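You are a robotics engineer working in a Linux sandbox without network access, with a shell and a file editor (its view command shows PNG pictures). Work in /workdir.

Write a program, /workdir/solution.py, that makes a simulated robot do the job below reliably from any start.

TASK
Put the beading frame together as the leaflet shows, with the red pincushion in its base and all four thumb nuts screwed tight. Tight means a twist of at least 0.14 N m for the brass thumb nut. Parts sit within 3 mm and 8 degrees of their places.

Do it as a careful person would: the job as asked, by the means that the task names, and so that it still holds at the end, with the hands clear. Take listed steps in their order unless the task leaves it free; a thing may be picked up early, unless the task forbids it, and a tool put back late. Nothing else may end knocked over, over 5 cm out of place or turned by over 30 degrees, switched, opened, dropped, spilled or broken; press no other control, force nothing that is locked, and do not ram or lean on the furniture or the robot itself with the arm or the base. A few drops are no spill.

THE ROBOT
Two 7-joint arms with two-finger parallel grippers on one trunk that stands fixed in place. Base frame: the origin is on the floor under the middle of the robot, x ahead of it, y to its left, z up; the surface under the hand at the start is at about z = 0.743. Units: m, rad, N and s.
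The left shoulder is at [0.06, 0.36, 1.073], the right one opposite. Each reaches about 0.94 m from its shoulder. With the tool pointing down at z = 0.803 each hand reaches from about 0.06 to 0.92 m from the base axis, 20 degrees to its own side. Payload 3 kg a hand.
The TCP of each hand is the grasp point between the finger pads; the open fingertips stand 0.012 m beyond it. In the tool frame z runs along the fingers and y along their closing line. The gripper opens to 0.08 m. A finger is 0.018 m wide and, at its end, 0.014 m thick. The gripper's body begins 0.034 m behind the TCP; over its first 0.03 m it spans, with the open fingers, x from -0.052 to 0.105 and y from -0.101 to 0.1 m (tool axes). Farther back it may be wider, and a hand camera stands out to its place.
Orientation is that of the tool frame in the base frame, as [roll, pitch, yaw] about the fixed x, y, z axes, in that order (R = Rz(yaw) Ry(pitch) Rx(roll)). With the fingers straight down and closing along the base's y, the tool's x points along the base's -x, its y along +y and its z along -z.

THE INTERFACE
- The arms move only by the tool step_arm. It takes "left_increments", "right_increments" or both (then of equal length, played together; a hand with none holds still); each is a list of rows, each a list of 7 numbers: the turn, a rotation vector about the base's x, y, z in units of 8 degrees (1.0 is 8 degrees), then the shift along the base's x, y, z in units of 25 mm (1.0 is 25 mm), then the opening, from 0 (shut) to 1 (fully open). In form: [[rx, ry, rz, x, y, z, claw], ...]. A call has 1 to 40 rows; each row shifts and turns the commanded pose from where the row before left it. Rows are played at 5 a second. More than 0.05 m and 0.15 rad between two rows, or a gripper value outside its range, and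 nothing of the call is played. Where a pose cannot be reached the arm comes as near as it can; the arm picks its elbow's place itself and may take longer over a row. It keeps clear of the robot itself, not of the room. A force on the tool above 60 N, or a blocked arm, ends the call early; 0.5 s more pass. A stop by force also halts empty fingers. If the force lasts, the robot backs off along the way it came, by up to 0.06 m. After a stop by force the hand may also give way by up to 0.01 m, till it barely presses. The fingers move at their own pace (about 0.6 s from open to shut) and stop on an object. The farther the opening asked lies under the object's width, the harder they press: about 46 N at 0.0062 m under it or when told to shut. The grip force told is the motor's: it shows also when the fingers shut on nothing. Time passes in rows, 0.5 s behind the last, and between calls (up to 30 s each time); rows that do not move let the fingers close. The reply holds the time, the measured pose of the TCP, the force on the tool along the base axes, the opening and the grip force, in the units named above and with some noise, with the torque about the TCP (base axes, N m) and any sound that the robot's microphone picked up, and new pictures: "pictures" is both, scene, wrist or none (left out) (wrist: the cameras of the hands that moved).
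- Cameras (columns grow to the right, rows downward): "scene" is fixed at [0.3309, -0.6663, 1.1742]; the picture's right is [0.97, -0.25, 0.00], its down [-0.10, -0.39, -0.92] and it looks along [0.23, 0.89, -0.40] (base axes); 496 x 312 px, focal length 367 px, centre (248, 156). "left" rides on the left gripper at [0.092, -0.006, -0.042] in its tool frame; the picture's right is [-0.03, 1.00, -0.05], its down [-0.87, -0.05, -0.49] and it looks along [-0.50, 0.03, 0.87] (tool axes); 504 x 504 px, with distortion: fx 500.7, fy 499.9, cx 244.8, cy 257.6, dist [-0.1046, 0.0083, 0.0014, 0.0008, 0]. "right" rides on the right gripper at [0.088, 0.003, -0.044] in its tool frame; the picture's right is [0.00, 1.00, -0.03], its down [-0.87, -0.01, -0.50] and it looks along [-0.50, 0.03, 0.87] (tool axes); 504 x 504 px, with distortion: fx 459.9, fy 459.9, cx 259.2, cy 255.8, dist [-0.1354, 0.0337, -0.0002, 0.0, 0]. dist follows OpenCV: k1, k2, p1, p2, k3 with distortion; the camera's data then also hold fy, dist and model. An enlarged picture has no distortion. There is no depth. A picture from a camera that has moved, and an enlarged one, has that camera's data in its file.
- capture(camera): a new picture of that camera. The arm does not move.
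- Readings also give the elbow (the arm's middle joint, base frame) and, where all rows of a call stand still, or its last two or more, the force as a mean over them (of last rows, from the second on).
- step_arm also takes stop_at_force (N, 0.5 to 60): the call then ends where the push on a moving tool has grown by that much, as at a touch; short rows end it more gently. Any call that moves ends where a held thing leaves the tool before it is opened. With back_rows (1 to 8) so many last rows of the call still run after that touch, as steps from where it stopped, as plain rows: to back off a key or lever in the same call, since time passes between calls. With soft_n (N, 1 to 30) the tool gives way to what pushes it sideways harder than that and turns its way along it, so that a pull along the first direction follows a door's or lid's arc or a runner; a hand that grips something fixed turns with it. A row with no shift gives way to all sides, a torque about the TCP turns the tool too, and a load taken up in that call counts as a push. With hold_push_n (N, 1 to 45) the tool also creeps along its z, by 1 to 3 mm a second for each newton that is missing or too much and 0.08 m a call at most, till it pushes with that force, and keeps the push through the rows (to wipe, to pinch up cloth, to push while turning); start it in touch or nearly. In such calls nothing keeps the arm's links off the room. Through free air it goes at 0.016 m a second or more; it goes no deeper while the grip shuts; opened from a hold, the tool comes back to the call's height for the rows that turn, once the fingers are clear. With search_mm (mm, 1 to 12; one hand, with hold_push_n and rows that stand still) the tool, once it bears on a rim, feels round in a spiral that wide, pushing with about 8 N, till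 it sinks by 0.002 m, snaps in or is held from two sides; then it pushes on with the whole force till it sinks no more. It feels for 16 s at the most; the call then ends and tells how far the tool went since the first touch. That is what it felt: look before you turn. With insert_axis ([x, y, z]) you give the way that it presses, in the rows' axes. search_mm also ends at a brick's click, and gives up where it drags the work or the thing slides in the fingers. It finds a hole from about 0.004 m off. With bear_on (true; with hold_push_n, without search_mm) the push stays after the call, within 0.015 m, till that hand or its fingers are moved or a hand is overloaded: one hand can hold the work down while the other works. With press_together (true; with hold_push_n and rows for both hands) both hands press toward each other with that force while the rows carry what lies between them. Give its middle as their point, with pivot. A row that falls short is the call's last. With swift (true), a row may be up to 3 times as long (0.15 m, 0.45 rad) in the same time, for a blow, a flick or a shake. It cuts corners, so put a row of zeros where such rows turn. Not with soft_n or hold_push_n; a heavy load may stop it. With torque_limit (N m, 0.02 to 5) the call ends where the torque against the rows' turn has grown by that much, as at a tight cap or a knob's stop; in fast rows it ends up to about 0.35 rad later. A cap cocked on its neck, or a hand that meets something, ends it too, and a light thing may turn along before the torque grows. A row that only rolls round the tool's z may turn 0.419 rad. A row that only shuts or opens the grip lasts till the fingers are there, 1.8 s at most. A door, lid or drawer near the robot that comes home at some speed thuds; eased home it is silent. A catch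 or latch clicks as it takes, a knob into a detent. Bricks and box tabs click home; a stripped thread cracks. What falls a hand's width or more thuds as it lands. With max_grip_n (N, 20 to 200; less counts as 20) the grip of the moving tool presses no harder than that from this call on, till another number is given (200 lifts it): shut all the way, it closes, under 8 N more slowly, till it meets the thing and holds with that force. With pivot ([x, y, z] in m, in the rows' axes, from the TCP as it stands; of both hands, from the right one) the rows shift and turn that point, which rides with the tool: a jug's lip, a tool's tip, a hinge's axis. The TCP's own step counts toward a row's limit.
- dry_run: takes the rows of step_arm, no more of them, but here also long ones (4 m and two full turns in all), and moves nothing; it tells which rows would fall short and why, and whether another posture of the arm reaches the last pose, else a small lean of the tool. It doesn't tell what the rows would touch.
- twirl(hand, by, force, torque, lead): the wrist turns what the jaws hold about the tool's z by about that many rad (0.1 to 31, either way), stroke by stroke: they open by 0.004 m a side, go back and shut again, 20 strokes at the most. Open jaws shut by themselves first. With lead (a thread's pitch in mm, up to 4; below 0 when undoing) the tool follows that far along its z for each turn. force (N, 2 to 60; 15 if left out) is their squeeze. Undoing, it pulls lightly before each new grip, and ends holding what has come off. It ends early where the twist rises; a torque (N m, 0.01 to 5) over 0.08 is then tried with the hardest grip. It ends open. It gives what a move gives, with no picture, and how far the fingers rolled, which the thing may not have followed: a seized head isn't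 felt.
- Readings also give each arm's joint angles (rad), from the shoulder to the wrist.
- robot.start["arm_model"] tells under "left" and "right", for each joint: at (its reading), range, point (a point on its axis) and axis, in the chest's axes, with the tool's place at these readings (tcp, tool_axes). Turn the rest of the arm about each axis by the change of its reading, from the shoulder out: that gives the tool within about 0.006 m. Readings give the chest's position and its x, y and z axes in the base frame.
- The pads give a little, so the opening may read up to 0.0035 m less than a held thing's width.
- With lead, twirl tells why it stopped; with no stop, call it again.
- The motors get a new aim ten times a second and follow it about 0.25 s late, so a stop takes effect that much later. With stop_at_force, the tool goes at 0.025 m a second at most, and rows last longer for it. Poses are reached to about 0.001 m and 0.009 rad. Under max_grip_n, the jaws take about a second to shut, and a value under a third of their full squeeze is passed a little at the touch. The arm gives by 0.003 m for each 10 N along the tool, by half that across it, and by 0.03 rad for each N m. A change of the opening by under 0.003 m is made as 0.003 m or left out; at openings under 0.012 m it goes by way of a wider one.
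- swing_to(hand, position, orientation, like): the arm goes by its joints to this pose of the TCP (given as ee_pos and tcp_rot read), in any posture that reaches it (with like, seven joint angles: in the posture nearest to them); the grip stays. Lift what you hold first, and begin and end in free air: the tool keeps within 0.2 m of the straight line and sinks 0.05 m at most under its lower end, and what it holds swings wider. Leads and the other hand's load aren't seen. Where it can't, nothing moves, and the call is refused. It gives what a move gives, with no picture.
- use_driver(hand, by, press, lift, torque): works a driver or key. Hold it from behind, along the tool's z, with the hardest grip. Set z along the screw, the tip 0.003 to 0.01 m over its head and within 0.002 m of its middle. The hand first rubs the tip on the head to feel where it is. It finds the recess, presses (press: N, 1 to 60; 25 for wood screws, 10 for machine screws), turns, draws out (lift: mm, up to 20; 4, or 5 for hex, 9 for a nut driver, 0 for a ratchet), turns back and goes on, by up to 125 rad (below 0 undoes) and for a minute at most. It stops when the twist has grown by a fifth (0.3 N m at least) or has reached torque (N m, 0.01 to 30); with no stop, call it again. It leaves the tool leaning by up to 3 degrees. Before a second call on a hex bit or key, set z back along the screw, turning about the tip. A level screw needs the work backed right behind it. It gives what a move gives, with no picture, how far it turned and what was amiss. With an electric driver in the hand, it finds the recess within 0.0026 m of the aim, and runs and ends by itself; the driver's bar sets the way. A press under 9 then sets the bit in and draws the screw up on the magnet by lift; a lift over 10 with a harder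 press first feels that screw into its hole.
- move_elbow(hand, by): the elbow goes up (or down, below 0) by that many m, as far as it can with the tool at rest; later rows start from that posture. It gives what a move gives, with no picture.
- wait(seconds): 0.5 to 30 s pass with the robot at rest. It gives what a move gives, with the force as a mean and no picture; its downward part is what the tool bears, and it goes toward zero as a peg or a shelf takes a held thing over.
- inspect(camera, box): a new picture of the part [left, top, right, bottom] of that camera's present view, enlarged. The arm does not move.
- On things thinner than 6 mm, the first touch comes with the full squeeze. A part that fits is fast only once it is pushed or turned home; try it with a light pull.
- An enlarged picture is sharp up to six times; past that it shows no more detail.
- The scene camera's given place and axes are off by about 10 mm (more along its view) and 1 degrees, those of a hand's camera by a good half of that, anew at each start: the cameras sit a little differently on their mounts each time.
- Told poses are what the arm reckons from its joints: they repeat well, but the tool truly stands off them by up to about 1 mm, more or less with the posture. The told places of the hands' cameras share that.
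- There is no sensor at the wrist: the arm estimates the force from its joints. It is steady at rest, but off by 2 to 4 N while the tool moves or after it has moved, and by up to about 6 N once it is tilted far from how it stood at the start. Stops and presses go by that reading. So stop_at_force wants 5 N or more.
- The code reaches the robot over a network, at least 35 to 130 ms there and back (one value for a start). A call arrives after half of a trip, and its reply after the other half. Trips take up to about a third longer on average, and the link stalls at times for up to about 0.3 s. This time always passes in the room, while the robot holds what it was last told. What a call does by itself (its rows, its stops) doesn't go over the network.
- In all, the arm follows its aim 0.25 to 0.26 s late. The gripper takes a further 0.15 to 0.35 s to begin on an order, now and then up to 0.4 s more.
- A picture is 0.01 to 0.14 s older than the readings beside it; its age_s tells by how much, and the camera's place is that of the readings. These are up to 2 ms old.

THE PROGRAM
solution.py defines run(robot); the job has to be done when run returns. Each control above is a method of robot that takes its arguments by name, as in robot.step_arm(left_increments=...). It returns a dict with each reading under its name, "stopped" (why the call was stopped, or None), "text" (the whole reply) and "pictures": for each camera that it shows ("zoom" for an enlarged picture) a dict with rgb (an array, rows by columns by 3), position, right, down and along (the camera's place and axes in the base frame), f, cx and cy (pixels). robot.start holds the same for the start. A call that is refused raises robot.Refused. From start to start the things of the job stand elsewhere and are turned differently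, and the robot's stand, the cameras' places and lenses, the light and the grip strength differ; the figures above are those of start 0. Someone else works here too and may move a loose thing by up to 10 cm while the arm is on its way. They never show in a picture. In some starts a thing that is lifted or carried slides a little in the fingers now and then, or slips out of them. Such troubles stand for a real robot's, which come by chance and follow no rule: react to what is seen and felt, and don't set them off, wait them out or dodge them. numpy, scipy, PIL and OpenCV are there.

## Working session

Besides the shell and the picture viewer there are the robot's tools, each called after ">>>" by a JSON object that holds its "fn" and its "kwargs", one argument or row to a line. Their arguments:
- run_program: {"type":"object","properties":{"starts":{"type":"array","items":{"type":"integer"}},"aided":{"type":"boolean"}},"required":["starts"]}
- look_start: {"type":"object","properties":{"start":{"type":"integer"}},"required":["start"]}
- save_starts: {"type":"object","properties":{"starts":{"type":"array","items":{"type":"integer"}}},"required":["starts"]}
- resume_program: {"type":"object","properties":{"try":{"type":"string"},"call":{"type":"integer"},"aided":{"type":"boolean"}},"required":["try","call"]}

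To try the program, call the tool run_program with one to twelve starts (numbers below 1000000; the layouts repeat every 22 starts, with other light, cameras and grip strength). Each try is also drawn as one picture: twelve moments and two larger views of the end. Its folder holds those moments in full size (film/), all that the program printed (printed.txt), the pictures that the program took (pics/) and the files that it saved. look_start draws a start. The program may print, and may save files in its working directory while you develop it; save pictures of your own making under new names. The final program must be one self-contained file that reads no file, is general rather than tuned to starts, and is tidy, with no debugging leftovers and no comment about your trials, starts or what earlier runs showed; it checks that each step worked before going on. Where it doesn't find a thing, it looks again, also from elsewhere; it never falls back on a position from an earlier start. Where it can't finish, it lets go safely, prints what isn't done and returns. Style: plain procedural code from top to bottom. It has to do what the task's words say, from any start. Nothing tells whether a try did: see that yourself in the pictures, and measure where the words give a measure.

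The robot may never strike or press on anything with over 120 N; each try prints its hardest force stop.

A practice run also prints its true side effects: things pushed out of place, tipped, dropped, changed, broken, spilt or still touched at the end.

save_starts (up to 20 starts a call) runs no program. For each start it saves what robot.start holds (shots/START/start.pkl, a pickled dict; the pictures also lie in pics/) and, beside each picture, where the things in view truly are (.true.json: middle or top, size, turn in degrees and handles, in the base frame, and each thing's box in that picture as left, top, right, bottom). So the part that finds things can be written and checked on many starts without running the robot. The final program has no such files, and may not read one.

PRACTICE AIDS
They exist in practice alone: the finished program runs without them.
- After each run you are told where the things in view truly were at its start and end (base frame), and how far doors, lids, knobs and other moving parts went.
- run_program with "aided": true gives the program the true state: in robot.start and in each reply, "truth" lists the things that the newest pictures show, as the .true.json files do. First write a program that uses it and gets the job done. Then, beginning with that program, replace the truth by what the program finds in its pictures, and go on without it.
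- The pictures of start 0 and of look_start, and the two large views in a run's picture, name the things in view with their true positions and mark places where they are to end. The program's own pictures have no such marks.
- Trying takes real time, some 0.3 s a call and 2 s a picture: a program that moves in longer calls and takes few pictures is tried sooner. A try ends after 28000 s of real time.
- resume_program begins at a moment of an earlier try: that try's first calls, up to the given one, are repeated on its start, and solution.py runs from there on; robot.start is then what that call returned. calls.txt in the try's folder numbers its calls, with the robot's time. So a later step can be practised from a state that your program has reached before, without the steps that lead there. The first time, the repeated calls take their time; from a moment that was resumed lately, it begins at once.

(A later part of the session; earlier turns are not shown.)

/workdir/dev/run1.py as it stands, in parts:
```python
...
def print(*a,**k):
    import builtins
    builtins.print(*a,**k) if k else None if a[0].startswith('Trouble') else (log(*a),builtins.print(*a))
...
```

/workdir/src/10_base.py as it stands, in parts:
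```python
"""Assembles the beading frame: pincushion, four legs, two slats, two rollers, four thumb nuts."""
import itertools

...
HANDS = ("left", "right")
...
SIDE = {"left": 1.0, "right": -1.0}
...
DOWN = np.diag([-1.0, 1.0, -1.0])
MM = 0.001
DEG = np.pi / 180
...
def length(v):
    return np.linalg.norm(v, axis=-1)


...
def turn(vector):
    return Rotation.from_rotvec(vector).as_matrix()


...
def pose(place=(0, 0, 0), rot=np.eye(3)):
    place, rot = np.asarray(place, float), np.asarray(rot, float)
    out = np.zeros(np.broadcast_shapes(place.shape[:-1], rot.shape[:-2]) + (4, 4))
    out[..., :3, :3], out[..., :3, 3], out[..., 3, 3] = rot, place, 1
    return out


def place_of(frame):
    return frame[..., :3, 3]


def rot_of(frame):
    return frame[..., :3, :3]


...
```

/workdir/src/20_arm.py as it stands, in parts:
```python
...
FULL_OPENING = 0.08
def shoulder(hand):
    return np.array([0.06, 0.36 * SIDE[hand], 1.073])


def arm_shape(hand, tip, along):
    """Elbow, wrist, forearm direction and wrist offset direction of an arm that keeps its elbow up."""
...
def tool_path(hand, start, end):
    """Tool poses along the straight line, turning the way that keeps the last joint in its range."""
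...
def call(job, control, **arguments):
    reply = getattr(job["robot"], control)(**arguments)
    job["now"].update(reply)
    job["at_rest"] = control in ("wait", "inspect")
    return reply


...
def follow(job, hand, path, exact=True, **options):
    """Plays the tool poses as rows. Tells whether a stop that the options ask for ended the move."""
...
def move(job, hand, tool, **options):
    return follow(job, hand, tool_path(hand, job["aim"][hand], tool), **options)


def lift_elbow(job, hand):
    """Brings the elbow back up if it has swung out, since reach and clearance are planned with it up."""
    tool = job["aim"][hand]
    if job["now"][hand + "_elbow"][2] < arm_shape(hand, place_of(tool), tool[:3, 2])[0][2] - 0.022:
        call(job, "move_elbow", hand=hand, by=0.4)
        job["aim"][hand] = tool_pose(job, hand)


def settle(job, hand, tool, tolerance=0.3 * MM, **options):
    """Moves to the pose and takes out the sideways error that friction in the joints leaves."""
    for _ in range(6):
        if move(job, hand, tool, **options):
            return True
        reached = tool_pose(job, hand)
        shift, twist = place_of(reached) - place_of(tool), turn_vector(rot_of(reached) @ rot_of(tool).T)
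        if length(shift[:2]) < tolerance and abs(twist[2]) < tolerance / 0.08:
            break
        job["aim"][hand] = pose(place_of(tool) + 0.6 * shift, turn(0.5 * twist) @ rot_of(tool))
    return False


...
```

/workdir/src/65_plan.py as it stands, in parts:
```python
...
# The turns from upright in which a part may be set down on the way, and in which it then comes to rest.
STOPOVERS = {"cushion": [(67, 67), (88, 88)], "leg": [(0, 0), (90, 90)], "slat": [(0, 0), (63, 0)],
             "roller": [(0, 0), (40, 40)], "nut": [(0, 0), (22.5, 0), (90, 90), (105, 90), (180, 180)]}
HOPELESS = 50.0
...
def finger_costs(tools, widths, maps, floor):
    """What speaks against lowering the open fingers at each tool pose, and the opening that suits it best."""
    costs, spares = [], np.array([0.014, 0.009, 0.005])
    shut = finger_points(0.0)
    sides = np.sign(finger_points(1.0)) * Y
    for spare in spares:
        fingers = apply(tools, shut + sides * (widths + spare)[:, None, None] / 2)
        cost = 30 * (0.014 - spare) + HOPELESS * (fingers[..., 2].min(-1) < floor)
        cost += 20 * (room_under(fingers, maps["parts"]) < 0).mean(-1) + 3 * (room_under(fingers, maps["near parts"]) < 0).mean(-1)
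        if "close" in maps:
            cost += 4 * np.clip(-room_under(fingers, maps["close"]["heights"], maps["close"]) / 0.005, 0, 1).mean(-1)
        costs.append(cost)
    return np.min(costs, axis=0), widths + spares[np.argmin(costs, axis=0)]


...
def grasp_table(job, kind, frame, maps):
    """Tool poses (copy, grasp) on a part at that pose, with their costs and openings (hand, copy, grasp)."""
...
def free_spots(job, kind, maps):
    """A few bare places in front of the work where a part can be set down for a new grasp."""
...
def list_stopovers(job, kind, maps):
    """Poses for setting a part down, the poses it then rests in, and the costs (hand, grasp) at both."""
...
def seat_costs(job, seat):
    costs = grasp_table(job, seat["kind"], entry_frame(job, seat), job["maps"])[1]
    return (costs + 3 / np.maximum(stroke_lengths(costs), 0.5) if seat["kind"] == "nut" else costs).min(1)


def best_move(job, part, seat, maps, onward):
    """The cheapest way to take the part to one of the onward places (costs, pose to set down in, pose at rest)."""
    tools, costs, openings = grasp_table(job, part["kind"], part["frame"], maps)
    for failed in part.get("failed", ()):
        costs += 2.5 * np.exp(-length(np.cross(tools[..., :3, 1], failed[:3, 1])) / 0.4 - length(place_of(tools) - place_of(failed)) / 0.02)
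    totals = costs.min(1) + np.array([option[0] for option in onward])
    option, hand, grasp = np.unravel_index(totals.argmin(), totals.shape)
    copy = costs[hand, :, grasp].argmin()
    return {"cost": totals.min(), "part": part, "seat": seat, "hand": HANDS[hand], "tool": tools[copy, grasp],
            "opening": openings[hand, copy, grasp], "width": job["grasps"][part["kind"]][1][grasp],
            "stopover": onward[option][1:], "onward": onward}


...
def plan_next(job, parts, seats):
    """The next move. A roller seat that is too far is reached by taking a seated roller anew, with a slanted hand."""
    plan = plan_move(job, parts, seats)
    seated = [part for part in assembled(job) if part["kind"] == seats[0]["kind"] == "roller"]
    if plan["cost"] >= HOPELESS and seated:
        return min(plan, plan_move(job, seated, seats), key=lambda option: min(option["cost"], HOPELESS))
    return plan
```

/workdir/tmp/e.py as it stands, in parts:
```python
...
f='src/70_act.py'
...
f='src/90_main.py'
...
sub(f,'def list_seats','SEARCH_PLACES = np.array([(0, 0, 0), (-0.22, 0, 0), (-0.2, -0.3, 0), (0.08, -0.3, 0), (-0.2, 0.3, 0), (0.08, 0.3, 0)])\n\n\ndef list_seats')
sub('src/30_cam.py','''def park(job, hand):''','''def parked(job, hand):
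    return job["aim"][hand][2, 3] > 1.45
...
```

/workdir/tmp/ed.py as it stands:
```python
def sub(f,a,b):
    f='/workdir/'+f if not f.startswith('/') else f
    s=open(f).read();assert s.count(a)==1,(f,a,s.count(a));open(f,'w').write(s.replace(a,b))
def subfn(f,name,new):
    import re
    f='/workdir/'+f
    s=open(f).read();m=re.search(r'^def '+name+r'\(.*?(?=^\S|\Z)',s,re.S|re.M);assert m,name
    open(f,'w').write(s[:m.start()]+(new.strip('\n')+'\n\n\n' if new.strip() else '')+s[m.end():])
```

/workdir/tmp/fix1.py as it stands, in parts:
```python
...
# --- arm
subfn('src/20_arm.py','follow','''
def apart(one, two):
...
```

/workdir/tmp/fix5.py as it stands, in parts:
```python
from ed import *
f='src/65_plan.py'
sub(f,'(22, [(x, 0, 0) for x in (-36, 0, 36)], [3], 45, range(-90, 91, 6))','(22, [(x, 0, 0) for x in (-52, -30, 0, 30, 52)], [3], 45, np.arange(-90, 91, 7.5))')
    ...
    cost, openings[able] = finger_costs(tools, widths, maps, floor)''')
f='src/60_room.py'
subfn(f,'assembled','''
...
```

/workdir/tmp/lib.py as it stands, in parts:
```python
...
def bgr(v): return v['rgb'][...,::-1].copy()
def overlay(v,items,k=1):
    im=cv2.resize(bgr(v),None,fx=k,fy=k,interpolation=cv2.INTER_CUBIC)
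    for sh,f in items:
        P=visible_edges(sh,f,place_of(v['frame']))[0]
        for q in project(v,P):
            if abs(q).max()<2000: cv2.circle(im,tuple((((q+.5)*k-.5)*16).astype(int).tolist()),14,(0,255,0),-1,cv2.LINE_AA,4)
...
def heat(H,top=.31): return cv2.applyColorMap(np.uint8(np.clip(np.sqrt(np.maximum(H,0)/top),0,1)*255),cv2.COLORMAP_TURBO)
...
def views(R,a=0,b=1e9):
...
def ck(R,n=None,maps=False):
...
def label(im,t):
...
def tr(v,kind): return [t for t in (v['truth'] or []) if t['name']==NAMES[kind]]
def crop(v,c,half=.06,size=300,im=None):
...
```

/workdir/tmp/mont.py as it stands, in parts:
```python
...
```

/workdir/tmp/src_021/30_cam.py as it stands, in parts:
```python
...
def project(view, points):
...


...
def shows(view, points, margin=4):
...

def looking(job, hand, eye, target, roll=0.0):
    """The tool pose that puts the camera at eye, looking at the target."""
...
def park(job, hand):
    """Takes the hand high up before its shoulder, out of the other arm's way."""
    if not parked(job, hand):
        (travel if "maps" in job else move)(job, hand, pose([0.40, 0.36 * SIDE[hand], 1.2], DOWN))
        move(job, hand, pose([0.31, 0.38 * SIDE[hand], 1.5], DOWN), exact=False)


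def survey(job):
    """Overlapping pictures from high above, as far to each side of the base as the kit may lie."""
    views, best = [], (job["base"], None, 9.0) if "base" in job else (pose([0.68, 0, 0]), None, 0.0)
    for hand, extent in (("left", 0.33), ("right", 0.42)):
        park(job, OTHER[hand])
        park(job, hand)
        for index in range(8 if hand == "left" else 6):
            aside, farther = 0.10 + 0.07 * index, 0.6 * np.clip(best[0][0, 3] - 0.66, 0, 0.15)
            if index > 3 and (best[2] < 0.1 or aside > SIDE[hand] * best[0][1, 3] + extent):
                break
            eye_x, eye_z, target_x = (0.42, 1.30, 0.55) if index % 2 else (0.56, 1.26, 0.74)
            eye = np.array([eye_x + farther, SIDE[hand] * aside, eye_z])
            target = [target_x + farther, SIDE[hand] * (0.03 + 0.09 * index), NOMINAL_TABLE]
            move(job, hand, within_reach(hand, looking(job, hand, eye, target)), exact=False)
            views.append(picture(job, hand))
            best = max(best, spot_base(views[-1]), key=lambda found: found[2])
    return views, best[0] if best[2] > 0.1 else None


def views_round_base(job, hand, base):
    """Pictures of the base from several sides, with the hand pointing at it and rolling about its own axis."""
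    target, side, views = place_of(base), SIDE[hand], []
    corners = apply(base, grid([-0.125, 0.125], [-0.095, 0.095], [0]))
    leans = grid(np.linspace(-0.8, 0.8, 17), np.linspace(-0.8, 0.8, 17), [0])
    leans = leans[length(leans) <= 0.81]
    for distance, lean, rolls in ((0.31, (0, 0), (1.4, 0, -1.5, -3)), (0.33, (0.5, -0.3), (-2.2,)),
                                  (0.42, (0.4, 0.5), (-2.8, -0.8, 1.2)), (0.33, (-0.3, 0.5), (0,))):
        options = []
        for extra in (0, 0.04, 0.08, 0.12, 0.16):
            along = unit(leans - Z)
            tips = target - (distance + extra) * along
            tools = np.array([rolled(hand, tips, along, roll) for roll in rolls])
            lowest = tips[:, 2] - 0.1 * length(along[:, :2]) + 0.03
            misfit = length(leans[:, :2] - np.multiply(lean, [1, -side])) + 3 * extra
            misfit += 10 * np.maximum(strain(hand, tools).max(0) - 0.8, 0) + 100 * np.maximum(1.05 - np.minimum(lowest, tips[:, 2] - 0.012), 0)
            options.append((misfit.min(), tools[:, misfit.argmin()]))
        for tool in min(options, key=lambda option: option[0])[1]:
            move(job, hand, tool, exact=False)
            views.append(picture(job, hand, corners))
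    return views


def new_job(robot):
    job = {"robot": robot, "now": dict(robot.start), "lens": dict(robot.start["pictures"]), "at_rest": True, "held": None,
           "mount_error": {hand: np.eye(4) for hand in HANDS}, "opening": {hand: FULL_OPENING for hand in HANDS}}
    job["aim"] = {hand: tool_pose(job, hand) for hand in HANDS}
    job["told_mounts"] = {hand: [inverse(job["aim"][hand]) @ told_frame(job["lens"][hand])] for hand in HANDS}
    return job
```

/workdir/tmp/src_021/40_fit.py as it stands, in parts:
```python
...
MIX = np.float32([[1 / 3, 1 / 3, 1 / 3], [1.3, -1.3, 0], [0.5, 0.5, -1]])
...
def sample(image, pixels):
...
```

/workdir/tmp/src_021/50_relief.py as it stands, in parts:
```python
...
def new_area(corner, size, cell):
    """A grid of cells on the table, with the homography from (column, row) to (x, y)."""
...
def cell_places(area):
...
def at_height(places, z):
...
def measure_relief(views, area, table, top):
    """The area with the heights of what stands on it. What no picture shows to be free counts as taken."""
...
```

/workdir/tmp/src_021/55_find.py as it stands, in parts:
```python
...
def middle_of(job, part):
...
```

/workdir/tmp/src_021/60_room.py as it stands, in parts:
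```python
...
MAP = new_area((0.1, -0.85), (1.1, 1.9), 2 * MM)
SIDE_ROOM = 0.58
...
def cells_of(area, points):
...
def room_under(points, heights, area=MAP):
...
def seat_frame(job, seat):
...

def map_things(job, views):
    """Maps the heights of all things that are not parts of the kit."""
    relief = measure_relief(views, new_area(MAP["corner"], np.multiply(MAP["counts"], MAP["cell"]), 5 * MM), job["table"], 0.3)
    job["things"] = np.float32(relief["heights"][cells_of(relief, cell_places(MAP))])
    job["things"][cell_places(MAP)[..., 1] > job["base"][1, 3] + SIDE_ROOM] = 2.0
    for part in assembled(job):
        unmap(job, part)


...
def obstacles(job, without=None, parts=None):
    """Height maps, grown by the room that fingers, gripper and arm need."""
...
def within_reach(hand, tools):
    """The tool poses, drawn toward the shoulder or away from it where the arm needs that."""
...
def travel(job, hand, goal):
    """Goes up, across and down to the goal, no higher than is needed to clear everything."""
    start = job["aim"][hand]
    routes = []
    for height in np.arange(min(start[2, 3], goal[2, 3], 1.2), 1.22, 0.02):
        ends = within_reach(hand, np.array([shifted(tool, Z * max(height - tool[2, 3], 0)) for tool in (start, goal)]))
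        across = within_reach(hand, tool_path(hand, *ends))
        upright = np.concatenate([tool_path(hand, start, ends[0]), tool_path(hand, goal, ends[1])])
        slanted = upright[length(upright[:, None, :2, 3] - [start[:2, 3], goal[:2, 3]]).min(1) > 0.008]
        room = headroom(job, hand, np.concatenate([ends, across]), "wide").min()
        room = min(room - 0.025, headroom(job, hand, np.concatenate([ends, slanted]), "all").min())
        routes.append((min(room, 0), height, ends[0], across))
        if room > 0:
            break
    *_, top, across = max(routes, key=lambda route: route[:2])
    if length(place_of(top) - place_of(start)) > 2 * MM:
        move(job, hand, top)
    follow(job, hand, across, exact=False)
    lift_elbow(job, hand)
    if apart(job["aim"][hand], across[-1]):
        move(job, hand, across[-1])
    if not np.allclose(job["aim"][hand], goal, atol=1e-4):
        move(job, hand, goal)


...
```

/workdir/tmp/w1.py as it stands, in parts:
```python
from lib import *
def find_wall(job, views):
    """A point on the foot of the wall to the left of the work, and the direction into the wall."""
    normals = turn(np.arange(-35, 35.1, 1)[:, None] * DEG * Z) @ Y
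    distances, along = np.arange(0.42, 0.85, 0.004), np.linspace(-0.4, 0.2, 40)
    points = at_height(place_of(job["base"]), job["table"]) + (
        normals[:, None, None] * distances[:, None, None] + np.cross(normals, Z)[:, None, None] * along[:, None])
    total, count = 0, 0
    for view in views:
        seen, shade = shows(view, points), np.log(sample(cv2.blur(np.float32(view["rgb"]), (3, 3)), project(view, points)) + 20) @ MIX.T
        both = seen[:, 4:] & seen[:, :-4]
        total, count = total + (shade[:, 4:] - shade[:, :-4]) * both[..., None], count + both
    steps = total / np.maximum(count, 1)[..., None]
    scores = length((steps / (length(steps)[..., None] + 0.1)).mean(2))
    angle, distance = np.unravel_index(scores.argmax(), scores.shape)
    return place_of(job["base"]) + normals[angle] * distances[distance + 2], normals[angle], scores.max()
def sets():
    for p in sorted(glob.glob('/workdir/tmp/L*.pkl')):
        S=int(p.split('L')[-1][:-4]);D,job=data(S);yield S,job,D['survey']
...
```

>>> {"fn": "run_program", "kwargs": {
  "starts": [11],
  "aided": true
}}

```text
start 11: the program ran to its end; ended at 91 s after 29 calls; force stops 0; side effects: none; picture: runs/023_start11/film.png
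truly, at the start (base frame, m): red pincushion middle [0.477, 0.146, 0.767], turned 154.0 degrees; frame leg middle [0.735, 0.076, 0.799], turned 84.0 degrees; frame leg middle [0.736, 0.023, 0.799], turned 89.0 degrees; frame leg middle [0.682, 0.075, 0.799], turned 91.0 degrees; frame leg middle [0.683, 0.022, 0.799], turned -92.0 degrees; side slat middle [0.54, 0.484, 0.769], turned 95.0 degrees; taped roller middle [0.549, 0.585, 0.775], turned 2.0 degrees; side slat middle [0.564, 0.541, 0.769], turned 93.0 degrees; taped roller middle [0.559, 0.634, 0.775], turned 179.0 degrees; brass thumb nut middle [0.526, -0.092, 0.751], turned -180.0 degrees; brass thumb nut middle [0.747, -0.071, 0.751], turned 81.0 degrees; brass thumb nut middle [0.84, -0.104, 0.751], turned 21.0 degrees; brass thumb nut middle [0.476, 0.048, 0.751], turned 77.0 degrees; bar board middle [0.552, 0.559, 0.755], turned -82.0 degrees; beading frame base middle [0.585, 0.258, 0.757], turned -77.0 degrees; wine red dress neckline middle [0.687, -0.565, 0.761], turned -89.0 degrees
truly, at the end (base frame, m): red pincushion middle [0.477, 0.146, 0.767], turned 154.0 degrees; frame leg middle [0.735, 0.076, 0.799], turned 84.0 degrees; frame leg middle [0.736, 0.023, 0.799], turned 89.0 degrees; frame leg middle [0.682, 0.075, 0.799], turned 91.0 degrees; frame leg middle [0.683, 0.022, 0.799], turned -92.0 degrees; side slat middle [0.54, 0.484, 0.769], turned 95.0 degrees; taped roller middle [0.549, 0.585, 0.775], turned 2.0 degrees; side slat middle [0.564, 0.541, 0.769], turned 93.0 degrees; taped roller middle [0.559, 0.634, 0.775], turned 179.0 degrees; brass thumb nut middle [0.526, -0.092, 0.751], turned -180.0 degrees; brass thumb nut middle [0.747, -0.071, 0.751], turned 81.0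 degrees; brass thumb nut middle [0.84, -0.104, 0.751], turned 21.0 degrees; brass thumb nut middle [0.476, 0.048, 0.751], turned 77.0 degrees
```

```bash
cd /workdir; cat runs/023*/log.txt | sed 's/  */ /g'
```

```text
start sw -1 [0.06 0.36 1.4 ] [-0.18 -0.24 0.04 2.51 0.01 0.88 -0.15] err 0.1 2.2
go [0.7, 0.2, 1.1] 0 sw 5 [0.24 0.33 1.34] [ 0.05 0.34 0.23 1.54 -0.08 1.27 0.05] err 0.5 4.6
go [0.7, 0.2, 1.1] -3 sw 13 [0.25 0.36 1.34] [-0.24 0.38 0.58 1.55 -0.22 1.28 -2.87] err 0.3 10.8
go [0.4, 0.36, 1.2] 0 sw -31 [-0.06 0.22 1.35] [-0.65 -0.8 0.45 2.37 0.32 1.52 -0.34] err 0.7 17.1
go [0.5, 0.2, 1.15] 1.5 sw -46 [0.02 0.17 1.33] [-1. -0.74 1.05 2.14 0.63 1.46 0.98] err 1.4 20.5
go [0.4, 0.36, 1.2] 0 sw -30 [-0.06 0.23 1.35] [-0.64 -0.79 0.45 2.36 0.31 1.53 -0.34] err 0.7 23.9
go [0.7, 0.2, 1.1] 0 sw 22 [0.26 0.39 1.33] [-0.48 0.47 0.9 1.54 -0.38 1.31 0.22] err 2.4 27.5
 lift sw 19 [0.25 0.38 1.33] [-0.41 0.44 0.81 1.54 -0.32 1.3 0.19] err 2.2 28.6
go [0.7, 0.2, 1.1] -3 sw 41 [0.28 0.44 1.3 ] [-0.67 0.69 1.26 1.52 -0.66 1.41 -2.62] err 3.4 35.5
 lift sw 5 [0.24 0.33 1.34] [ 0.05 0.34 0.24 1.55 -0.08 1.26 -2.94] err 3.5 37.6
go [0.4, 0.36, 1.2] 0 sw -13 [-0.08 0.3 1.36] [-0.29 -0.71 0.21 2.38 0.14 1.46 -0.14] err 1.4 43.8
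 lift sw -13 [-0.08 0.3 1.36] [-0.29 -0.71 0.21 2.38 0.14 1.47 -0.14] err 1.3 44.8
go [0.5, 0.2, 1.15] 1.5 sw -20 [0.03 0.27 1.39] [-0.53 -0.41 0.76 2.17 0.3 1.29 1.25] err 0.8 48.4
 lift sw -15 [0.03 0.3 1.39] [-0.36 -0.36 0.62 2.17 0.22 1.27 1.31] err 0.3 49.5
go [0.4, 0.36, 1.2] 0 sw -7 [-0.08 0.33 1.37] [-0.15 -0.7 0.11 2.38 0.07 1.46 -0.08] err 0.5 52.9
 lift sw -7 [-0.08 0.33 1.37] [-0.15 -0.7 0.11 2.38 0.07 1.46 -0.08] err 0.6 53.8
go [0.7, 0.2, 1.1] 0 sw 6 [0.24 0.34 1.34] [-0. 0.35 0.3 1.54 -0.1 1.28 0.06] err 1.2 56.8
 swing sw 6 [0.24 0.34 1.34] [-0. 0.35 0.3 1.54 -0.1 1.27 0.06] err 0.4 57.7
go [0.7, 0.2, 1.1] -3 sw 14 [0.25 0.36 1.34] [-0.29 0.39 0.65 1.55 -0.25 1.28 -2.85] err 0.3 63.9
 swing sw 5 [0.24 0.33 1.34] [ 0.02 0.34 0.26 1.54 -0.1 1.27 -2.94] err 0.2 65.3
go [0.4, 0.36, 1.2] 0 sw -14 [-0.08 0.3 1.36] [-0.31 -0.72 0.22 2.38 0.15 1.47 -0.15] err 1.1 71.5
 swing sw -5 [-0.08 0.34 1.37] [-0.12 -0.7 0.09 2.38 0.05 1.46 -0.06] err 0.3 72.7
go [0.5, 0.2, 1.15] 1.5 sw -14 [0.03 0.3 1.39] [-0.3 -0.35 0.57 2.18 0.2 1.26 1.34] err 1.2 76.1
 swing sw -7 [0.04 0.34 1.4 ] [ 0. -0.3 0.31 2.18 0.1 1.25 1.42] err 0.1 77.4
go [0.4, 0.36, 1.2] 0 sw 5 [-0.08 0.39 1.37] [ 0.13 -0.7 -0.09 2.38 -0.06 1.46 0.06] err 1.1 80.8
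 swing sw 1 [-0.08 0.36 1.37] [ 0.02 -0.7 -0.01 2.38 -0.01 1.46 0.01] err 0.7 81.9
go [0.31, 0.38, 1.5] 0 sw 3 [-0.01 0.36 1.39] [-0.01 -0.48 -0.03 1.33 -0.02 2.29 0.03] err 0.3 84.4
go [0.45, 0.1, 1.2] 0 sw -7 [0.03 0.34 1.4 ] [ 0.22 -0.31 0.31 2.06 0.1 1.38 -0.08] err 0.4 87.7
go [0.4, 0.4, 1.2] 0 sw 1 [-0.08 0.35 1.37] [-0.08 -0.69 -0.02 2.38 -0.02 1.45 0.02] err 1.1 90.8
```

```bash
cd /workdir/tmp; python - <<'E'
from ed import *
sub('src/20_arm.py','''def settle(''','''def centre_elbow(job, hand):
    """Brings the elbow exactly over the line from shoulder to wrist. The hand has to be in free air."""
    lift_elbow(job, hand)
    tool, angles = job["aim"][hand], job["now"][hand + "_joint angles"]
    x, y, _ = arm_shape(hand, place_of(tool), tool[:3, 2])[1] - shoulder(hand)
    if abs(angles[2]) > 0.18:
        with contextlib.suppress(job["robot"].Refused):
            call(job, "swing_to", hand=hand, position=place_of(tool).tolist(),
                 orientation=Rotation.from_matrix(rot_of(tool)).as_euler("xyz").tolist(),
                 like=[float(-SIDE[hand] * np.arctan2(y, x)), angles[1], 0.0, *angles[3:]])


def wall_gap(job, points):
    foot, normal = job["wall"]
    return (foot - points) @ normal


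def cruise(job, hand, path):
    """Follows a path through free air. Near the wall it goes bit by bit, so that the elbow cannot drift out."""
    tight = wall_gap(job, arm_shape(hand, place_of(path), path[:, :3, 2])[0]).min() < 0.3
    for piece in np.array_split(path, 1 + tight * (len(path) // 7)):
        if tight:
            centre_elbow(job, hand)
        follow(job, hand, piece, exact=False)
    (centre_elbow if tight else lift_elbow)(job, hand)


def cruise_to(job, hand, tool):
    cruise(job, hand, tool_path(hand, job["aim"][hand], tool))


def settle(''')
sub('src/10_base.py','import itertools','import contextlib\nimport itertools')
sub('src/30_cam.py','''(travel if "maps" in job else move)(job, hand, pose([0.40, 0.36 * SIDE[hand], 1.2], DOWN))''','''(travel if "maps" in job else cruise_to)(job, hand, pose([0.45, 0.36 * SIDE[hand], 1.2], DOWN))''')
sub('src/30_cam.py','''move(job, hand, within_reach(hand, looking(job, hand, eye, target)), exact=False)''','''cruise_to(job, hand, within_reach(hand, looking(job, hand, eye, target)))''')
sub('src/30_cam.py','''            move(job, hand, tool, exact=False)''','''            cruise_to(job, hand, tool)''')
sub('src/30_cam.py','''"opening": {hand: FULL_OPENING for hand in HANDS}}''','''"opening": {hand: FULL_OPENING for hand in HANDS},
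           "wall": (shoulder("left") + 0.2 * Y, Y)}''')
sub('src/60_room.py','''    follow(job, hand, across, exact=False)
    lift_elbow(job, hand)
''','''    cruise(job, hand, across)
''')
sub('src/60_room.py','''def map_things(''','''def find_wall(job, views):
    """A point at the foot of the wall where the table ends on the left, and the direction into the wall."""
    origin, normals = at_height(place_of(job["base"]), job["table"]), turn(np.arange(-35, 36)[:, None] * DEG * Z) @ Y
    distances, along = np.arange(0.42, 0.85, 0.004), np.linspace(-0.4, 0.2, 40)
    points = origin + normals[:, None, None] * distances[:, None, None] + np.cross(normals, Z)[:, None, None] * along[:, None]
    total, count = 0, 0
    for view in views:
        seen, shade = shows(view, points), np.log(sample(cv2.blur(np.float32(view["rgb"]), (3, 3)), project(view, points)) + 20) @ MIX.T
        both = seen[:, 4:] & seen[:, :-4]
        total, count = total + (shade[:, 4:] - shade[:, :-4]) * both[..., None], count + both
    steps = total / np.maximum(count, 1)[..., None]
    scores = length((steps / (length(steps)[..., None] + 0.1)).mean(2))
    angle, distance = np.unravel_index(scores.argmax(), scores.shape)
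    return (origin + normals[angle] * distances[distance + 2], normals[angle]) if scores.max() > 0.4 else (origin + SIDE_ROOM * Y, Y)


def map_things(''')
sub('src/60_room.py','''    job["things"][cell_places(MAP)[..., 1] > job["base"][1, 3] + SIDE_ROOM] = 2.0
''','''    job["wall"] = find_wall(job, views)
    job["things"][wall_gap(job, at_height(cell_places(MAP), 0.0)) < 0.015] = 2.0
''')
E
./lg.sh 022_start11 100 160; cat > v2.py <<'E'
from lib import *
def show(R,n,kind,a,b,half=.09):
    job=ck(R,n,True);V=list(views(R,a,b).values());P=[p for p in job['loose'] if p['kind']==kind];p=P[0];c=middle_of(job,p)
    print(R,c,'tilt',np.arccos(p['frame'][2,2].clip(-1,1))/DEG,job['table'],min(tr(V[-1],kind),key=lambda t:length(c-t['centre'])))
    ims=[label(crop(v,c,half,280,overlay(v,[(job['shapes'][kind],p['frame'])])),v['n']) for v in V[-3:]]
    i,j=cells_of(MAP,c);H=np.maximum(job['things'],job['maps']['parts'])-job['table']
    ims.append(cv2.resize(heat(H[i-100:i+100,j-100:j+100])[::-1,::-1],(280,280)));return np.hstack(ims)
if __name__=='__main__':
  cv2.imwrite('a.png',np.vstack([show('022_start11',127,'cushion',110,127),show('022_start21',964,'nut',940,955,.04),show('022_start7',437,'leg',425,437)]))
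E
python v2.py; ./lg.sh 022_start7 240 520 140; python det.py 022_start21 955 964 | cut -c1-100
```

```text
100 examine cushion [-0.3 0.5 8.3] tilt 0 0.69
100 stock [585.9 257.2 769.1] 0.9439 [c69 l70 l70 l70 l69 s82 s76 r72 r71 n75 n71 n71 n71]
110 examine cushion [-0.2 0.9 1.5] tilt 0 0.65
110 TAKE cushion left [477.7 145.3 780.2] cost 0.3 tilt 8 open 55 
127 examine cushion [6.9 9. 35.1] tilt 180 0.72
127 stock [586. 257.7 769.1] 0.9439 [c72 l70 l70 l70 l69 s82 s76 r72 r71 n77 n75 n71 n71]
127 TROUBLE ('the cushion has moved')
141 examine cushion [8. 5.9 35.3] tilt 180 0.65
141 stock [585.9 257.6 769.1] 0.9439 [c65 l70 l70 l70 l69 s82 s76 r72 r71 n79 n75 n71 n71]
141 TROUBLE ('the cushion cannot be brought to its place')
157 examine cushion [-0. -9.9 35.5] tilt 180 0.67
157 stock [585.9 257.7 769.1] 0.9439 [l70 l70 l70 l69 s82 s76 r72 r71 n80 n75 n71 n71]
157 TROUBLE ('the cushion cannot be brought to its place')
245 sits [1.5 -0.1 0.3] [0.2 0. 0.8] 0.49
255 examine leg [1.3 0.6 -0.2] tilt 0 0.51
255 TAKE leg right [831.3 -169.2 809.2] cost 8.4 tilt 15 open 33 stopover
266 hold [-0. -0.1 -0.1] [0. 0. -0.] 0.61 w 0.0194
271 hold [-0. 0. -0.2] [-0. -0. 0.] 0.82 w 0.0194
293 examine leg [-1.5 -0.3 -0.7] tilt 0 0.57
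293 TAKE leg left [540.1 9.8 807.] cost 0.9 tilt 8 open 33 
303 hold [0.1 0. 1.] [-0. 0. -0.] 0.86 w 0.0185
305 ! heard: thud
305 ! stopped in row 4 (left hand): the held thing left the tool; the commanded pose is now the measured one
305 TROUBLE ('the leg left the fingers')
318 stock [818.1 20.8 761.3] 0.9733 [l67 l62 s71 s71 r75 r73 n68 n66 n63 n56]
331 examine leg [1.2 -0.2 -0.4] tilt 0 0.51
331 TAKE leg right [813.9 -218.7 809.2] cost 8.2 tilt 15 open 33 stopover
342 hold [0. -0.5 0.2] [0. -0. -0.] 0.84 w 0.0194
345 hold [-0.2 -0.1 -0.6] [0. -0. -0.] 0.77 w 0.0194
368 examine leg [-1.2 0.8 -0.6] tilt 0 0.61
368 TAKE leg left [522.7 -115.6 805.9] cost 4.9 tilt 30 open 33 
378 hold [0.2 -0.6 0.3] [0. -0. -0.] 0.78 w 0.0194
388 seat [901.3 97. 760.7] [0.8 0.2 -0.5] [-0. -0. 0.] 0.54 0.88 tilt 30
393 hold [0.1 0.5 0.2] [-0. 0. 0.] 0.82 w 0.0194
400 lower [0.9 -0.2 -0.1] [-0. -0.3 0.]
409 sits [0.8 0.3 -0.5] [0.2 -0. 1.2] 0.52
424 stock [819.2 21.3 761.3] 0.9733 [l64 s71 s71 r75 r73 n68 n66 n63 n42]
424 TROUBLE ('the leg cannot be brought to its place')
437 stock [819.3 21.2 761.3] 0.9733 [l32 s71 s71 r75 r73 n68 n66 n63 n48]
437 TROUBLE ('the leg cannot be brought to its place')
453 examine leg [0. 0.2 1.8] tilt 90 0.23
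466 stock [819.3 21.2 761.3] 0.9733 [l32 s71 s71 r75 r73 n72 n70 n68 n49]
466 TROUBLE ('the leg is not where it was seen')
478 stock [819.3 21.2 761.3] 0.9733 [l32 s71 s71 r75 r73 n70 n70 n68 n60]
478 TROUBLE ('the leg cannot be brought to its place')
491 examine leg [-3.1 2.5 2.5] tilt 3 0.05
503 stock [818.2 20.9 761.3] 0.9733 [l36 s85 s71 r75 r73 n76 n70 n68 n62]
503 TROUBLE ('the leg is not where it was seen')
518 stock [819.1 20.9 761.3] 0.9733 [s85 s71 r75 r73 n76 n70 n68 n62]
518 TROUBLE ('the leg cannot be brought to its place')
956 1507.3 l {3} [638.2 -196.2 813.6] F [0.3 -1.7 -0.2] Tz 0.17 w 0.0385
959 1510.8 l {2 sf: 10} [639.2 -196.2 777.2] F [0.2 -2.0 2.4] Tz 0.25 w 0.0385
960 1511.6 l {1 sf: 10} [638.6 -194.6 778.1] F [-0.1 -3.4 1.6] Tz 0.22 w 0.0385
961 1512.5 l {1 sf: 10} [639.4 -193.1 779.4] F [0.4 -3.0 0.8] Tz 0.19 w 0.0385
962 1513.2 l {1 sf: 10} [638.2 -192.9 779.3] F [0.4 -2.0 -0.2] Tz 0.19 w 0.0385
963 1514.5 l {1 sf: 10} [638.1 -193.7 773.5] F [0.9 -1.5 1.0] Tz 0.14 w 0.0385 ["stopped in row 1 th
964 1515.7 l {2} [638.7 -192.4 815.4] F [0.0 -1.7 0.0] Tz 0.03 w 0.0385
## TROUBLE RuntimeError(something kept the fingers from the nut)Traceback (most recent call last):
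  File "/workdir/tmp/v2.py", line 9, in <module>
    cv2.imwrite('a.png',np.vstack([show('022_start11',127,'cushion',110,127),show('022_start21',964,'nut',940,955,.04),show('022_start7',437,'leg',425,437)]))
                                   ~~~~^^^^^^^^^^^^^^^^^^^^^^^^^^^^^^^^^^^^^
  File "/workdir/tmp/v2.py", line 4, in show
    print(R,c,'tilt',np.arccos(p['frame'][2,2].clip(-1,1))/DEG,job['table'],min(tr(V[-1],kind),key=lambda t:length(c-t['centre'])))
                                                                            ~~~^^^^^^^^^^^^^^^^^^^^^^^^^^^^^^^^^^^^^^^^^^^^^^^^^^^
ValueError: min() iterable argument is empty
```

View /workdir/tmp/a.png

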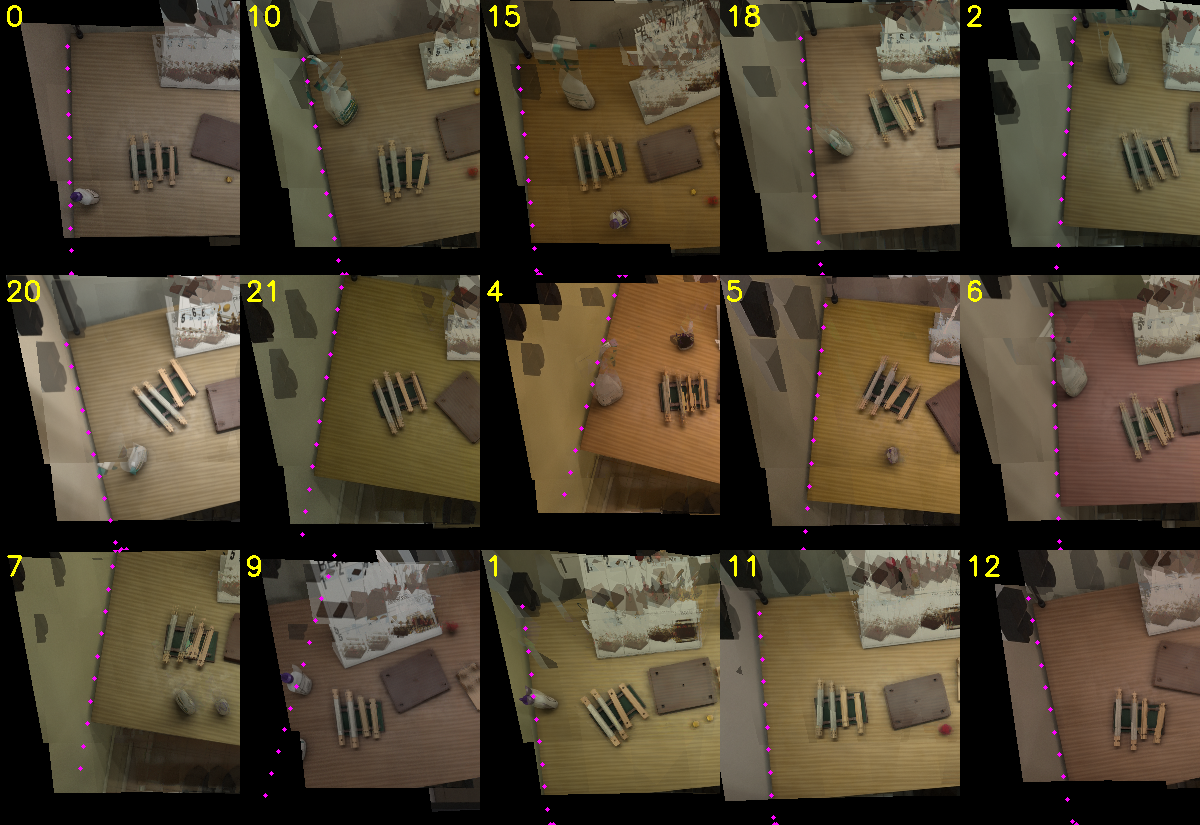

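```bash
cd /workdir/tmp; rm a.png; sed -i "s/min(tr(V\[-1\],kind),key=lambda t:length(c-t\['centre'\]))/min([t for v in V for t in tr(v,kind)],key=lambda t:length(c-t['centre']),default=None)/" v2.py; python v2.py
```

```text
022_start11 [0.433 0.238 0.757] tilt 179.99999914622634 0.7445144329176896 {'name': 'red pincushion', 'centre': [0.435, 0.233, 0.77], 'size': [0.041, 0.041, 0.045], 'yaw': -103.0, 'tilt': 164, 'foot_top_z': [0.74, 0.799]}
022_start21 [ 0.641 -0.193  0.745] tilt 180.0 0.7390429569079345 {'name': 'brass thumb nut', 'centre': [0.641, -0.193, 0.746], 'size': [0.025, 0.025, 0.013], 'yaw': 104.0, 'tilt': 180, 'foot_top_z': [0.739, 0.753]}
022_start7 [ 0.683 -0.17   0.744] tilt 90.2362726085809 0.7359729840263087 {'name': 'frame leg', 'centre': [0.737, -0.055, 0.798], 'size': [0.019, 0.019, 0.101], 'yaw': 78.0, 'tilt': 0, 'foot_top_z': [0.747, 0.848]}
```

View /workdir/tmp/a.png

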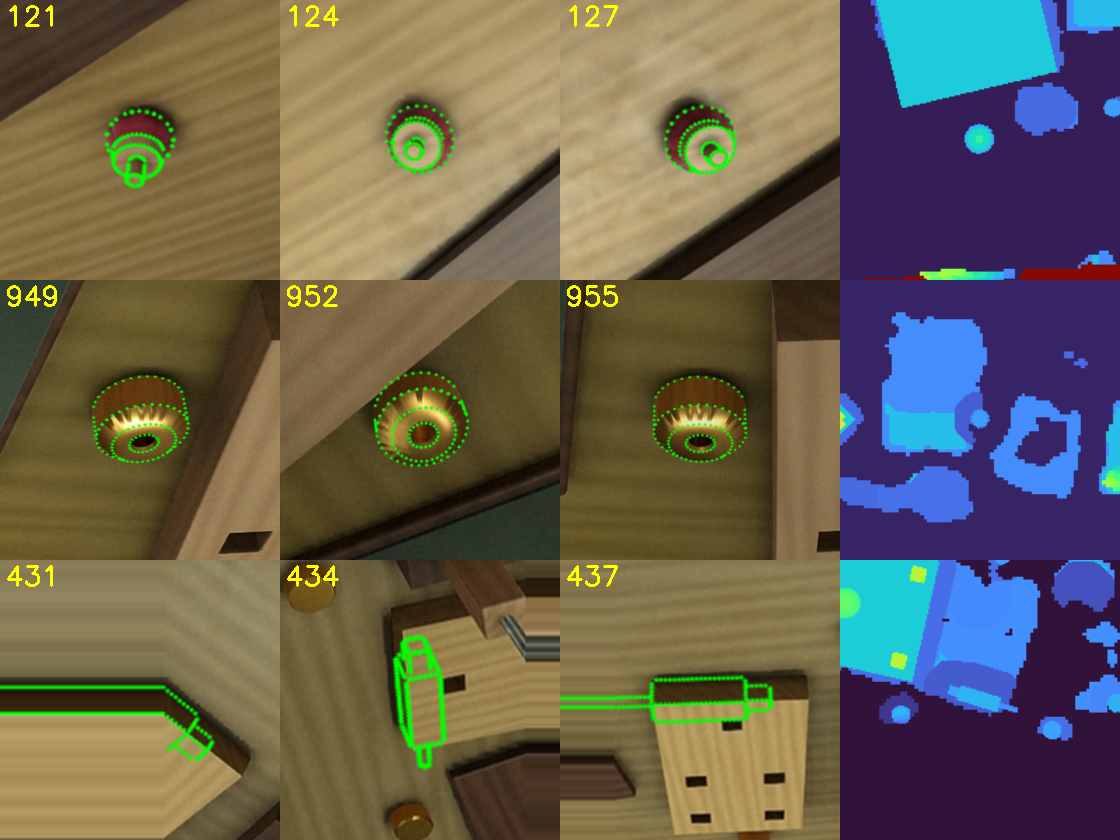

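```bash
cd /workdir/tmp; cat > p3.py <<'E'
from lib import *
for R,n,kind in(('022_start11',127,'cushion'),('022_start7',424,'leg')):
    job=ck(R,n,True);p=[p for p in job['loose'] if p['kind']==kind][0];seats=[s for s in job['seats'] if s['kind']==kind and not s['filled']]
    print(R,place_of(p['frame']),p['frame'][:3,2],free_spots(job,kind,job['maps']),place_of(seat_frame(job,seats[0])))
    G=job['grasps'][kind][0];pitch=np.round(np.arctan2(-G[:,0,2],-G[:,2,2])/DEG)
    def sh(t,c):
        print(t,' | '.join(' '.join('%d:%.0f'%(a,c[h][pitch==a].min()) for a in np.unique(pitch)[::2] if c[h][pitch==a].min()<50) for h in(0,1)))
    sh('take',grasp_table(job,kind,p['frame'],obstacles(job,p))[1].min(1));sh('seat',seat_costs(job,seats[0]))
    S=list_stopovers(job,kind,job['maps']);print(len(S))
    for t in np.unique([round(s[0][2,2],2) for s in S]): sh('put %.0f'%(np.arccos(t)/DEG),np.min([s[2] for s in S if round(s[0][2,2],2)==t],0))
    print(plan_next(job,[p],seats)['cost'])
job=ck('022_start21',964,True);p=[p for p in job['loose'] if p['kind']=='nut'][0];ims=[]
for a,b in((940,955),(970,983),(992,1004),(1013,1024)):
    V=list(views('022_start21',a,b).values())[-3:];c=middle_of(job,p)
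    r=measure_relief(V,new_area(c[:2]-.06,(.12,.12),1.5*MM),job['table'],.045);ims.append(cv2.resize(heat(r['heights']-job['table'],.045)[::-1,::-1],(280,280)))
ims2=[cv2.resize(bgr(v),(280,280)) for v in V]+[cv2.resize(heat(ck('022_start7',424)['things']-.736)[::-1,::-1][150:500,300:750],(280,280))]
cv2.imwrite('a.png',np.vstack([np.hstack(ims),np.hstack(ims2)]))
E
python p3.py
```

```text
022_start11 [0.433 0.238 0.776] [ 0. -0. -1.] [array([ 0.39 , -0.06 ,  0.745]), array([ 0.44 , -0.22 ,  0.745]), array([0.47 , 0.18 , 0.745])] [0.586 0.258 0.769]
take -165:0 -150:0 -135:2 150:1 165:0 | -165:0 -150:0 -135:2 150:1 165:0
seat -45:2 -30:0 -15:0 0:0 15:0 30:0 45:1 | -45:2 -30:0 -15:0 15:0 30:0 45:1
48
put 88 -120:3 -105:3 -90:3 -75:3 -60:3 -45:4 60:3 75:3 90:3 105:3 120:3 135:4 | -120:3 -105:3 -90:3 -75:3 -60:3 -45:4 60:3 75:3 90:3 105:3 120:3 135:4
put 67 -90:3 -75:3 -60:3 -45:3 -30:3 -15:5 45:3 60:3 75:3 90:3 105:3 120:5 | -90:3 -75:3 -60:3 -45:3 -30:3 -15:5 45:3 60:3 75:3 90:3 105:3 120:5
50.21199058354555
022_start7 [0.581 0.011 0.744] [ 0.803  0.596 -0.003] [array([ 0.52 , -0.12 ,  0.736]), array([ 0.54 , -0.18 ,  0.736]), array([0.56 , 0.22 , 0.736])] [0.778 0.126 0.761]
take -105:4 105:4 | 
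seat -15:1 0:0 15:1 30:1 45:3 | -45:3 45:3
30
put 90 -120:3 -75:4 -60:3 -45:4 60:3 75:4 120:3 | -120:3 -105:3 -75:3 -60:3 -45:4 60:3 75:3 105:3 120:3
put 0 -60:7 -45:4 -30:3 -15:3 15:3 30:3 45:4 60:6 | -60:7 -45:4 -30:3 -15:3 15:3 30:3 45:4 60:6
50.7871318354794
```

View /workdir/tmp/a.png

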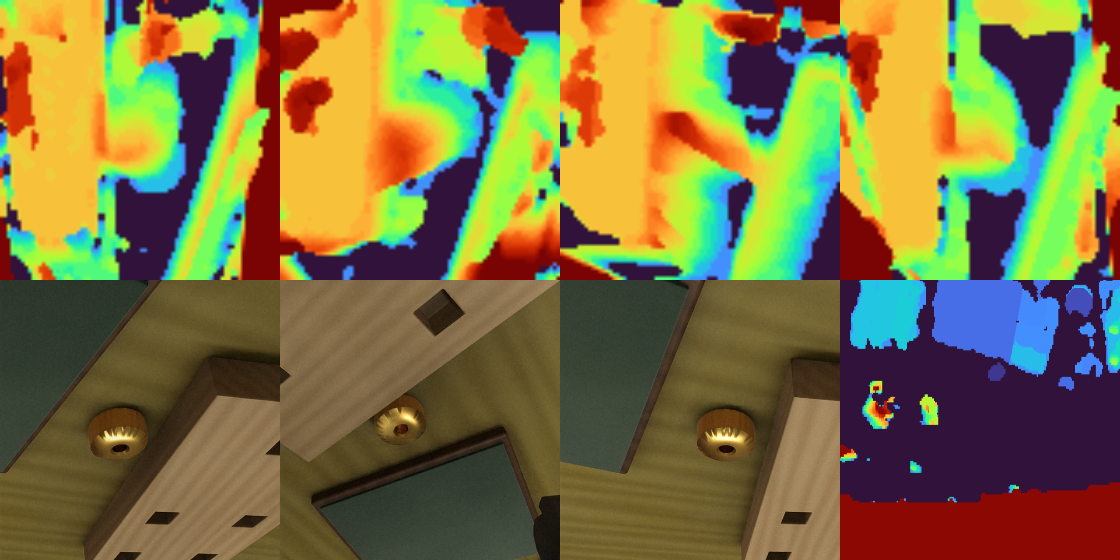

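```bash
cd /workdir/tmp; python - <<'E'
from ed import *
sub('src/60_room.py','''    job["wall"] = find_wall(job, views)
''','''    # The strip between the robot and the nearest bare cells is out of view, but also off the table.
    bare = job["things"] < job["table"] + 0.02
    job["things"][:int(np.median(bare.argmax(0)[bare.any(0)])) + 12] = job["table"]
    job["wall"] = find_wall(job, views)
''')
sub('src/65_plan.py','''STOPOVERS = {"cushion": [(67, 67), (88, 88)], "leg": [(0, 0), (90, 90)], "slat": [(0, 0), (63, 0)],
             "roller"''','''STOPOVERS = {"cushion": [(67, 67), (88, 88), (110, 88), (180, 180)], "leg": [(0, 0), (90, 90)], "slat": [(0, 0), (63, 0)],
             "roller"''')
sub('src/65_plan.py','''            cost += 4 * np.clip(-room_under(fingers, maps["close"]["heights"], maps["close"]) / 0.005, 0, 1).mean(-1)''',
'''            depth = -room_under(fingers[:, shut[:, 2] > 0], maps["close"]["heights"], maps["close"])
            cost += 7 * np.minimum((np.clip(depth / 0.016, 0, 1) ** 1.5).mean(-1), 0.6)''')
sub('src/65_plan.py','''        costs += 2.5 * np.exp(-length(np.cross(tools[..., :3, 1], failed[:3, 1])) / 0.4 - length(place_of(tools) - place_of(failed)) / 0.02)''',
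'''        costs += 4 * np.exp(-(length(np.cross(tools[..., :3, 1], failed[:3, 1])) / 0.55) ** 2 - length(place_of(tools - failed)) / 0.03)''')
E
cat > p4.py <<'E'
from lib import *
def fix(job):
    bare = job["things"] < job["table"] + 0.02
    job["things"][:int(np.median(bare.argmax(0)[bare.any(0)])) + 12] = job["table"];job['maps']=obstacles(job)
def chain(job,p,seats):
    for k in range(4):
        P=plan_next(job,[p],seats);print('  %s %.1f tilt %.0f'%(P['hand'],P['cost'],np.arccos(min(1,-P['tool'][2,2]))/DEG),[(place_of(f),round(np.arccos(f[2,2])/DEG)) for f in P['stopover'][:1]])
        if not P['stopover']: return
        p['frame']=P['stopover'][1];p['failed']=[];job['maps']=obstacles(job)
for R,n,kind in(('022_start11',127,'cushion'),('022_start7',424,'leg')):
    job=ck(R,n,True);fix(job);p=[p for p in job['loose'] if p['kind']==kind][0];seats=[s for s in job['seats'] if s['kind']==kind and not s['filled']];print(R);chain(job,p,seats)
job=ck('022_start21',964,True);fix(job);p=[p for p in job['loose'] if p['kind']=='nut'][0];p['failed']=[];seats=[s for s in job['seats'] if not s['filled']]
P=plan_next(job,[p],seats);print(P['cost'],P['tool'][:3,1])
for a,b in((940,955),(970,983),(992,1004),(1013,1024)):
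    V=list(views('022_start21',a,b).values())[-3:];c=middle_of(job,p);m=obstacles(job,p)
    m['close']=measure_relief(V,new_area(c[:2]-.06,(.12,.12),1.5*MM),job['table'],.045)
    T,C,O=grasp_table(job,'nut',p['frame'],m);print(' '.join('%.0f:%.1f'%(np.arctan2(T[k,0,1,1],T[k,0,0,1])/DEG,C[:,k].min()) for k in range(12)))
    Q=best_move(job,p,P['seat'],m,P['onward']);print('  %.1f'%Q['cost'],Q['tool'][:3,1],Q['tool'][:3,2],[round(np.arccos(f[2,2])/DEG) for f in Q['stopover']])
E
python p4.py
```

```text
022_start11
  right 7.3 tilt 38 [(array([ 0.402, -0.072,  0.77 ]), 110)]
  right 3.0 tilt 50 []
022_start7
  left 7.4 tilt 22 [(array([ 0.499, -0.141,  0.746]), 90)]
  right 3.8 tilt 45 []
9.750178167459014 [ 0.496  0.868 -0.   ]
165:0.7 -180:0.8 -165:1.0 -150:1.6 -135:2.3 -120:2.7 -105:2.8 -90:2.8 -75:2.7 -60:2.5 -45:2.6 -30:2.3
  11.4 [-0.868  0.496  0.   ] [-0.351 -0.614 -0.707] [105, 90]
165:1.2 -180:0.8 -165:0.9 -150:1.7 -135:2.5 -120:2.9 -105:3.0 -90:3.0 -75:3.0 -60:3.3 -45:3.3 -30:3.4
  11.6 [ 0.965  0.263 -0.   ] [-0.186  0.682 -0.707] [105, 90]
165:1.7 -180:1.4 -165:1.5 -150:2.4 -135:3.8 -120:4.3 -105:4.3 -90:3.6 -75:3.1 -60:3.1 -45:3.5 -30:3.7
  12.2 [ 0.965  0.263 -0.   ] [-0.186  0.682 -0.707] [105, 90]
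165:0.6 -180:0.6 -165:1.1 -150:1.8 -135:2.5 -120:2.9 -105:2.9 -90:2.8 -75:2.8 -60:2.6 -45:2.6 -30:2.2
  11.4 [ 1.     0.004 -0.   ] [-0.003  0.707 -0.707] [105, 90]
```

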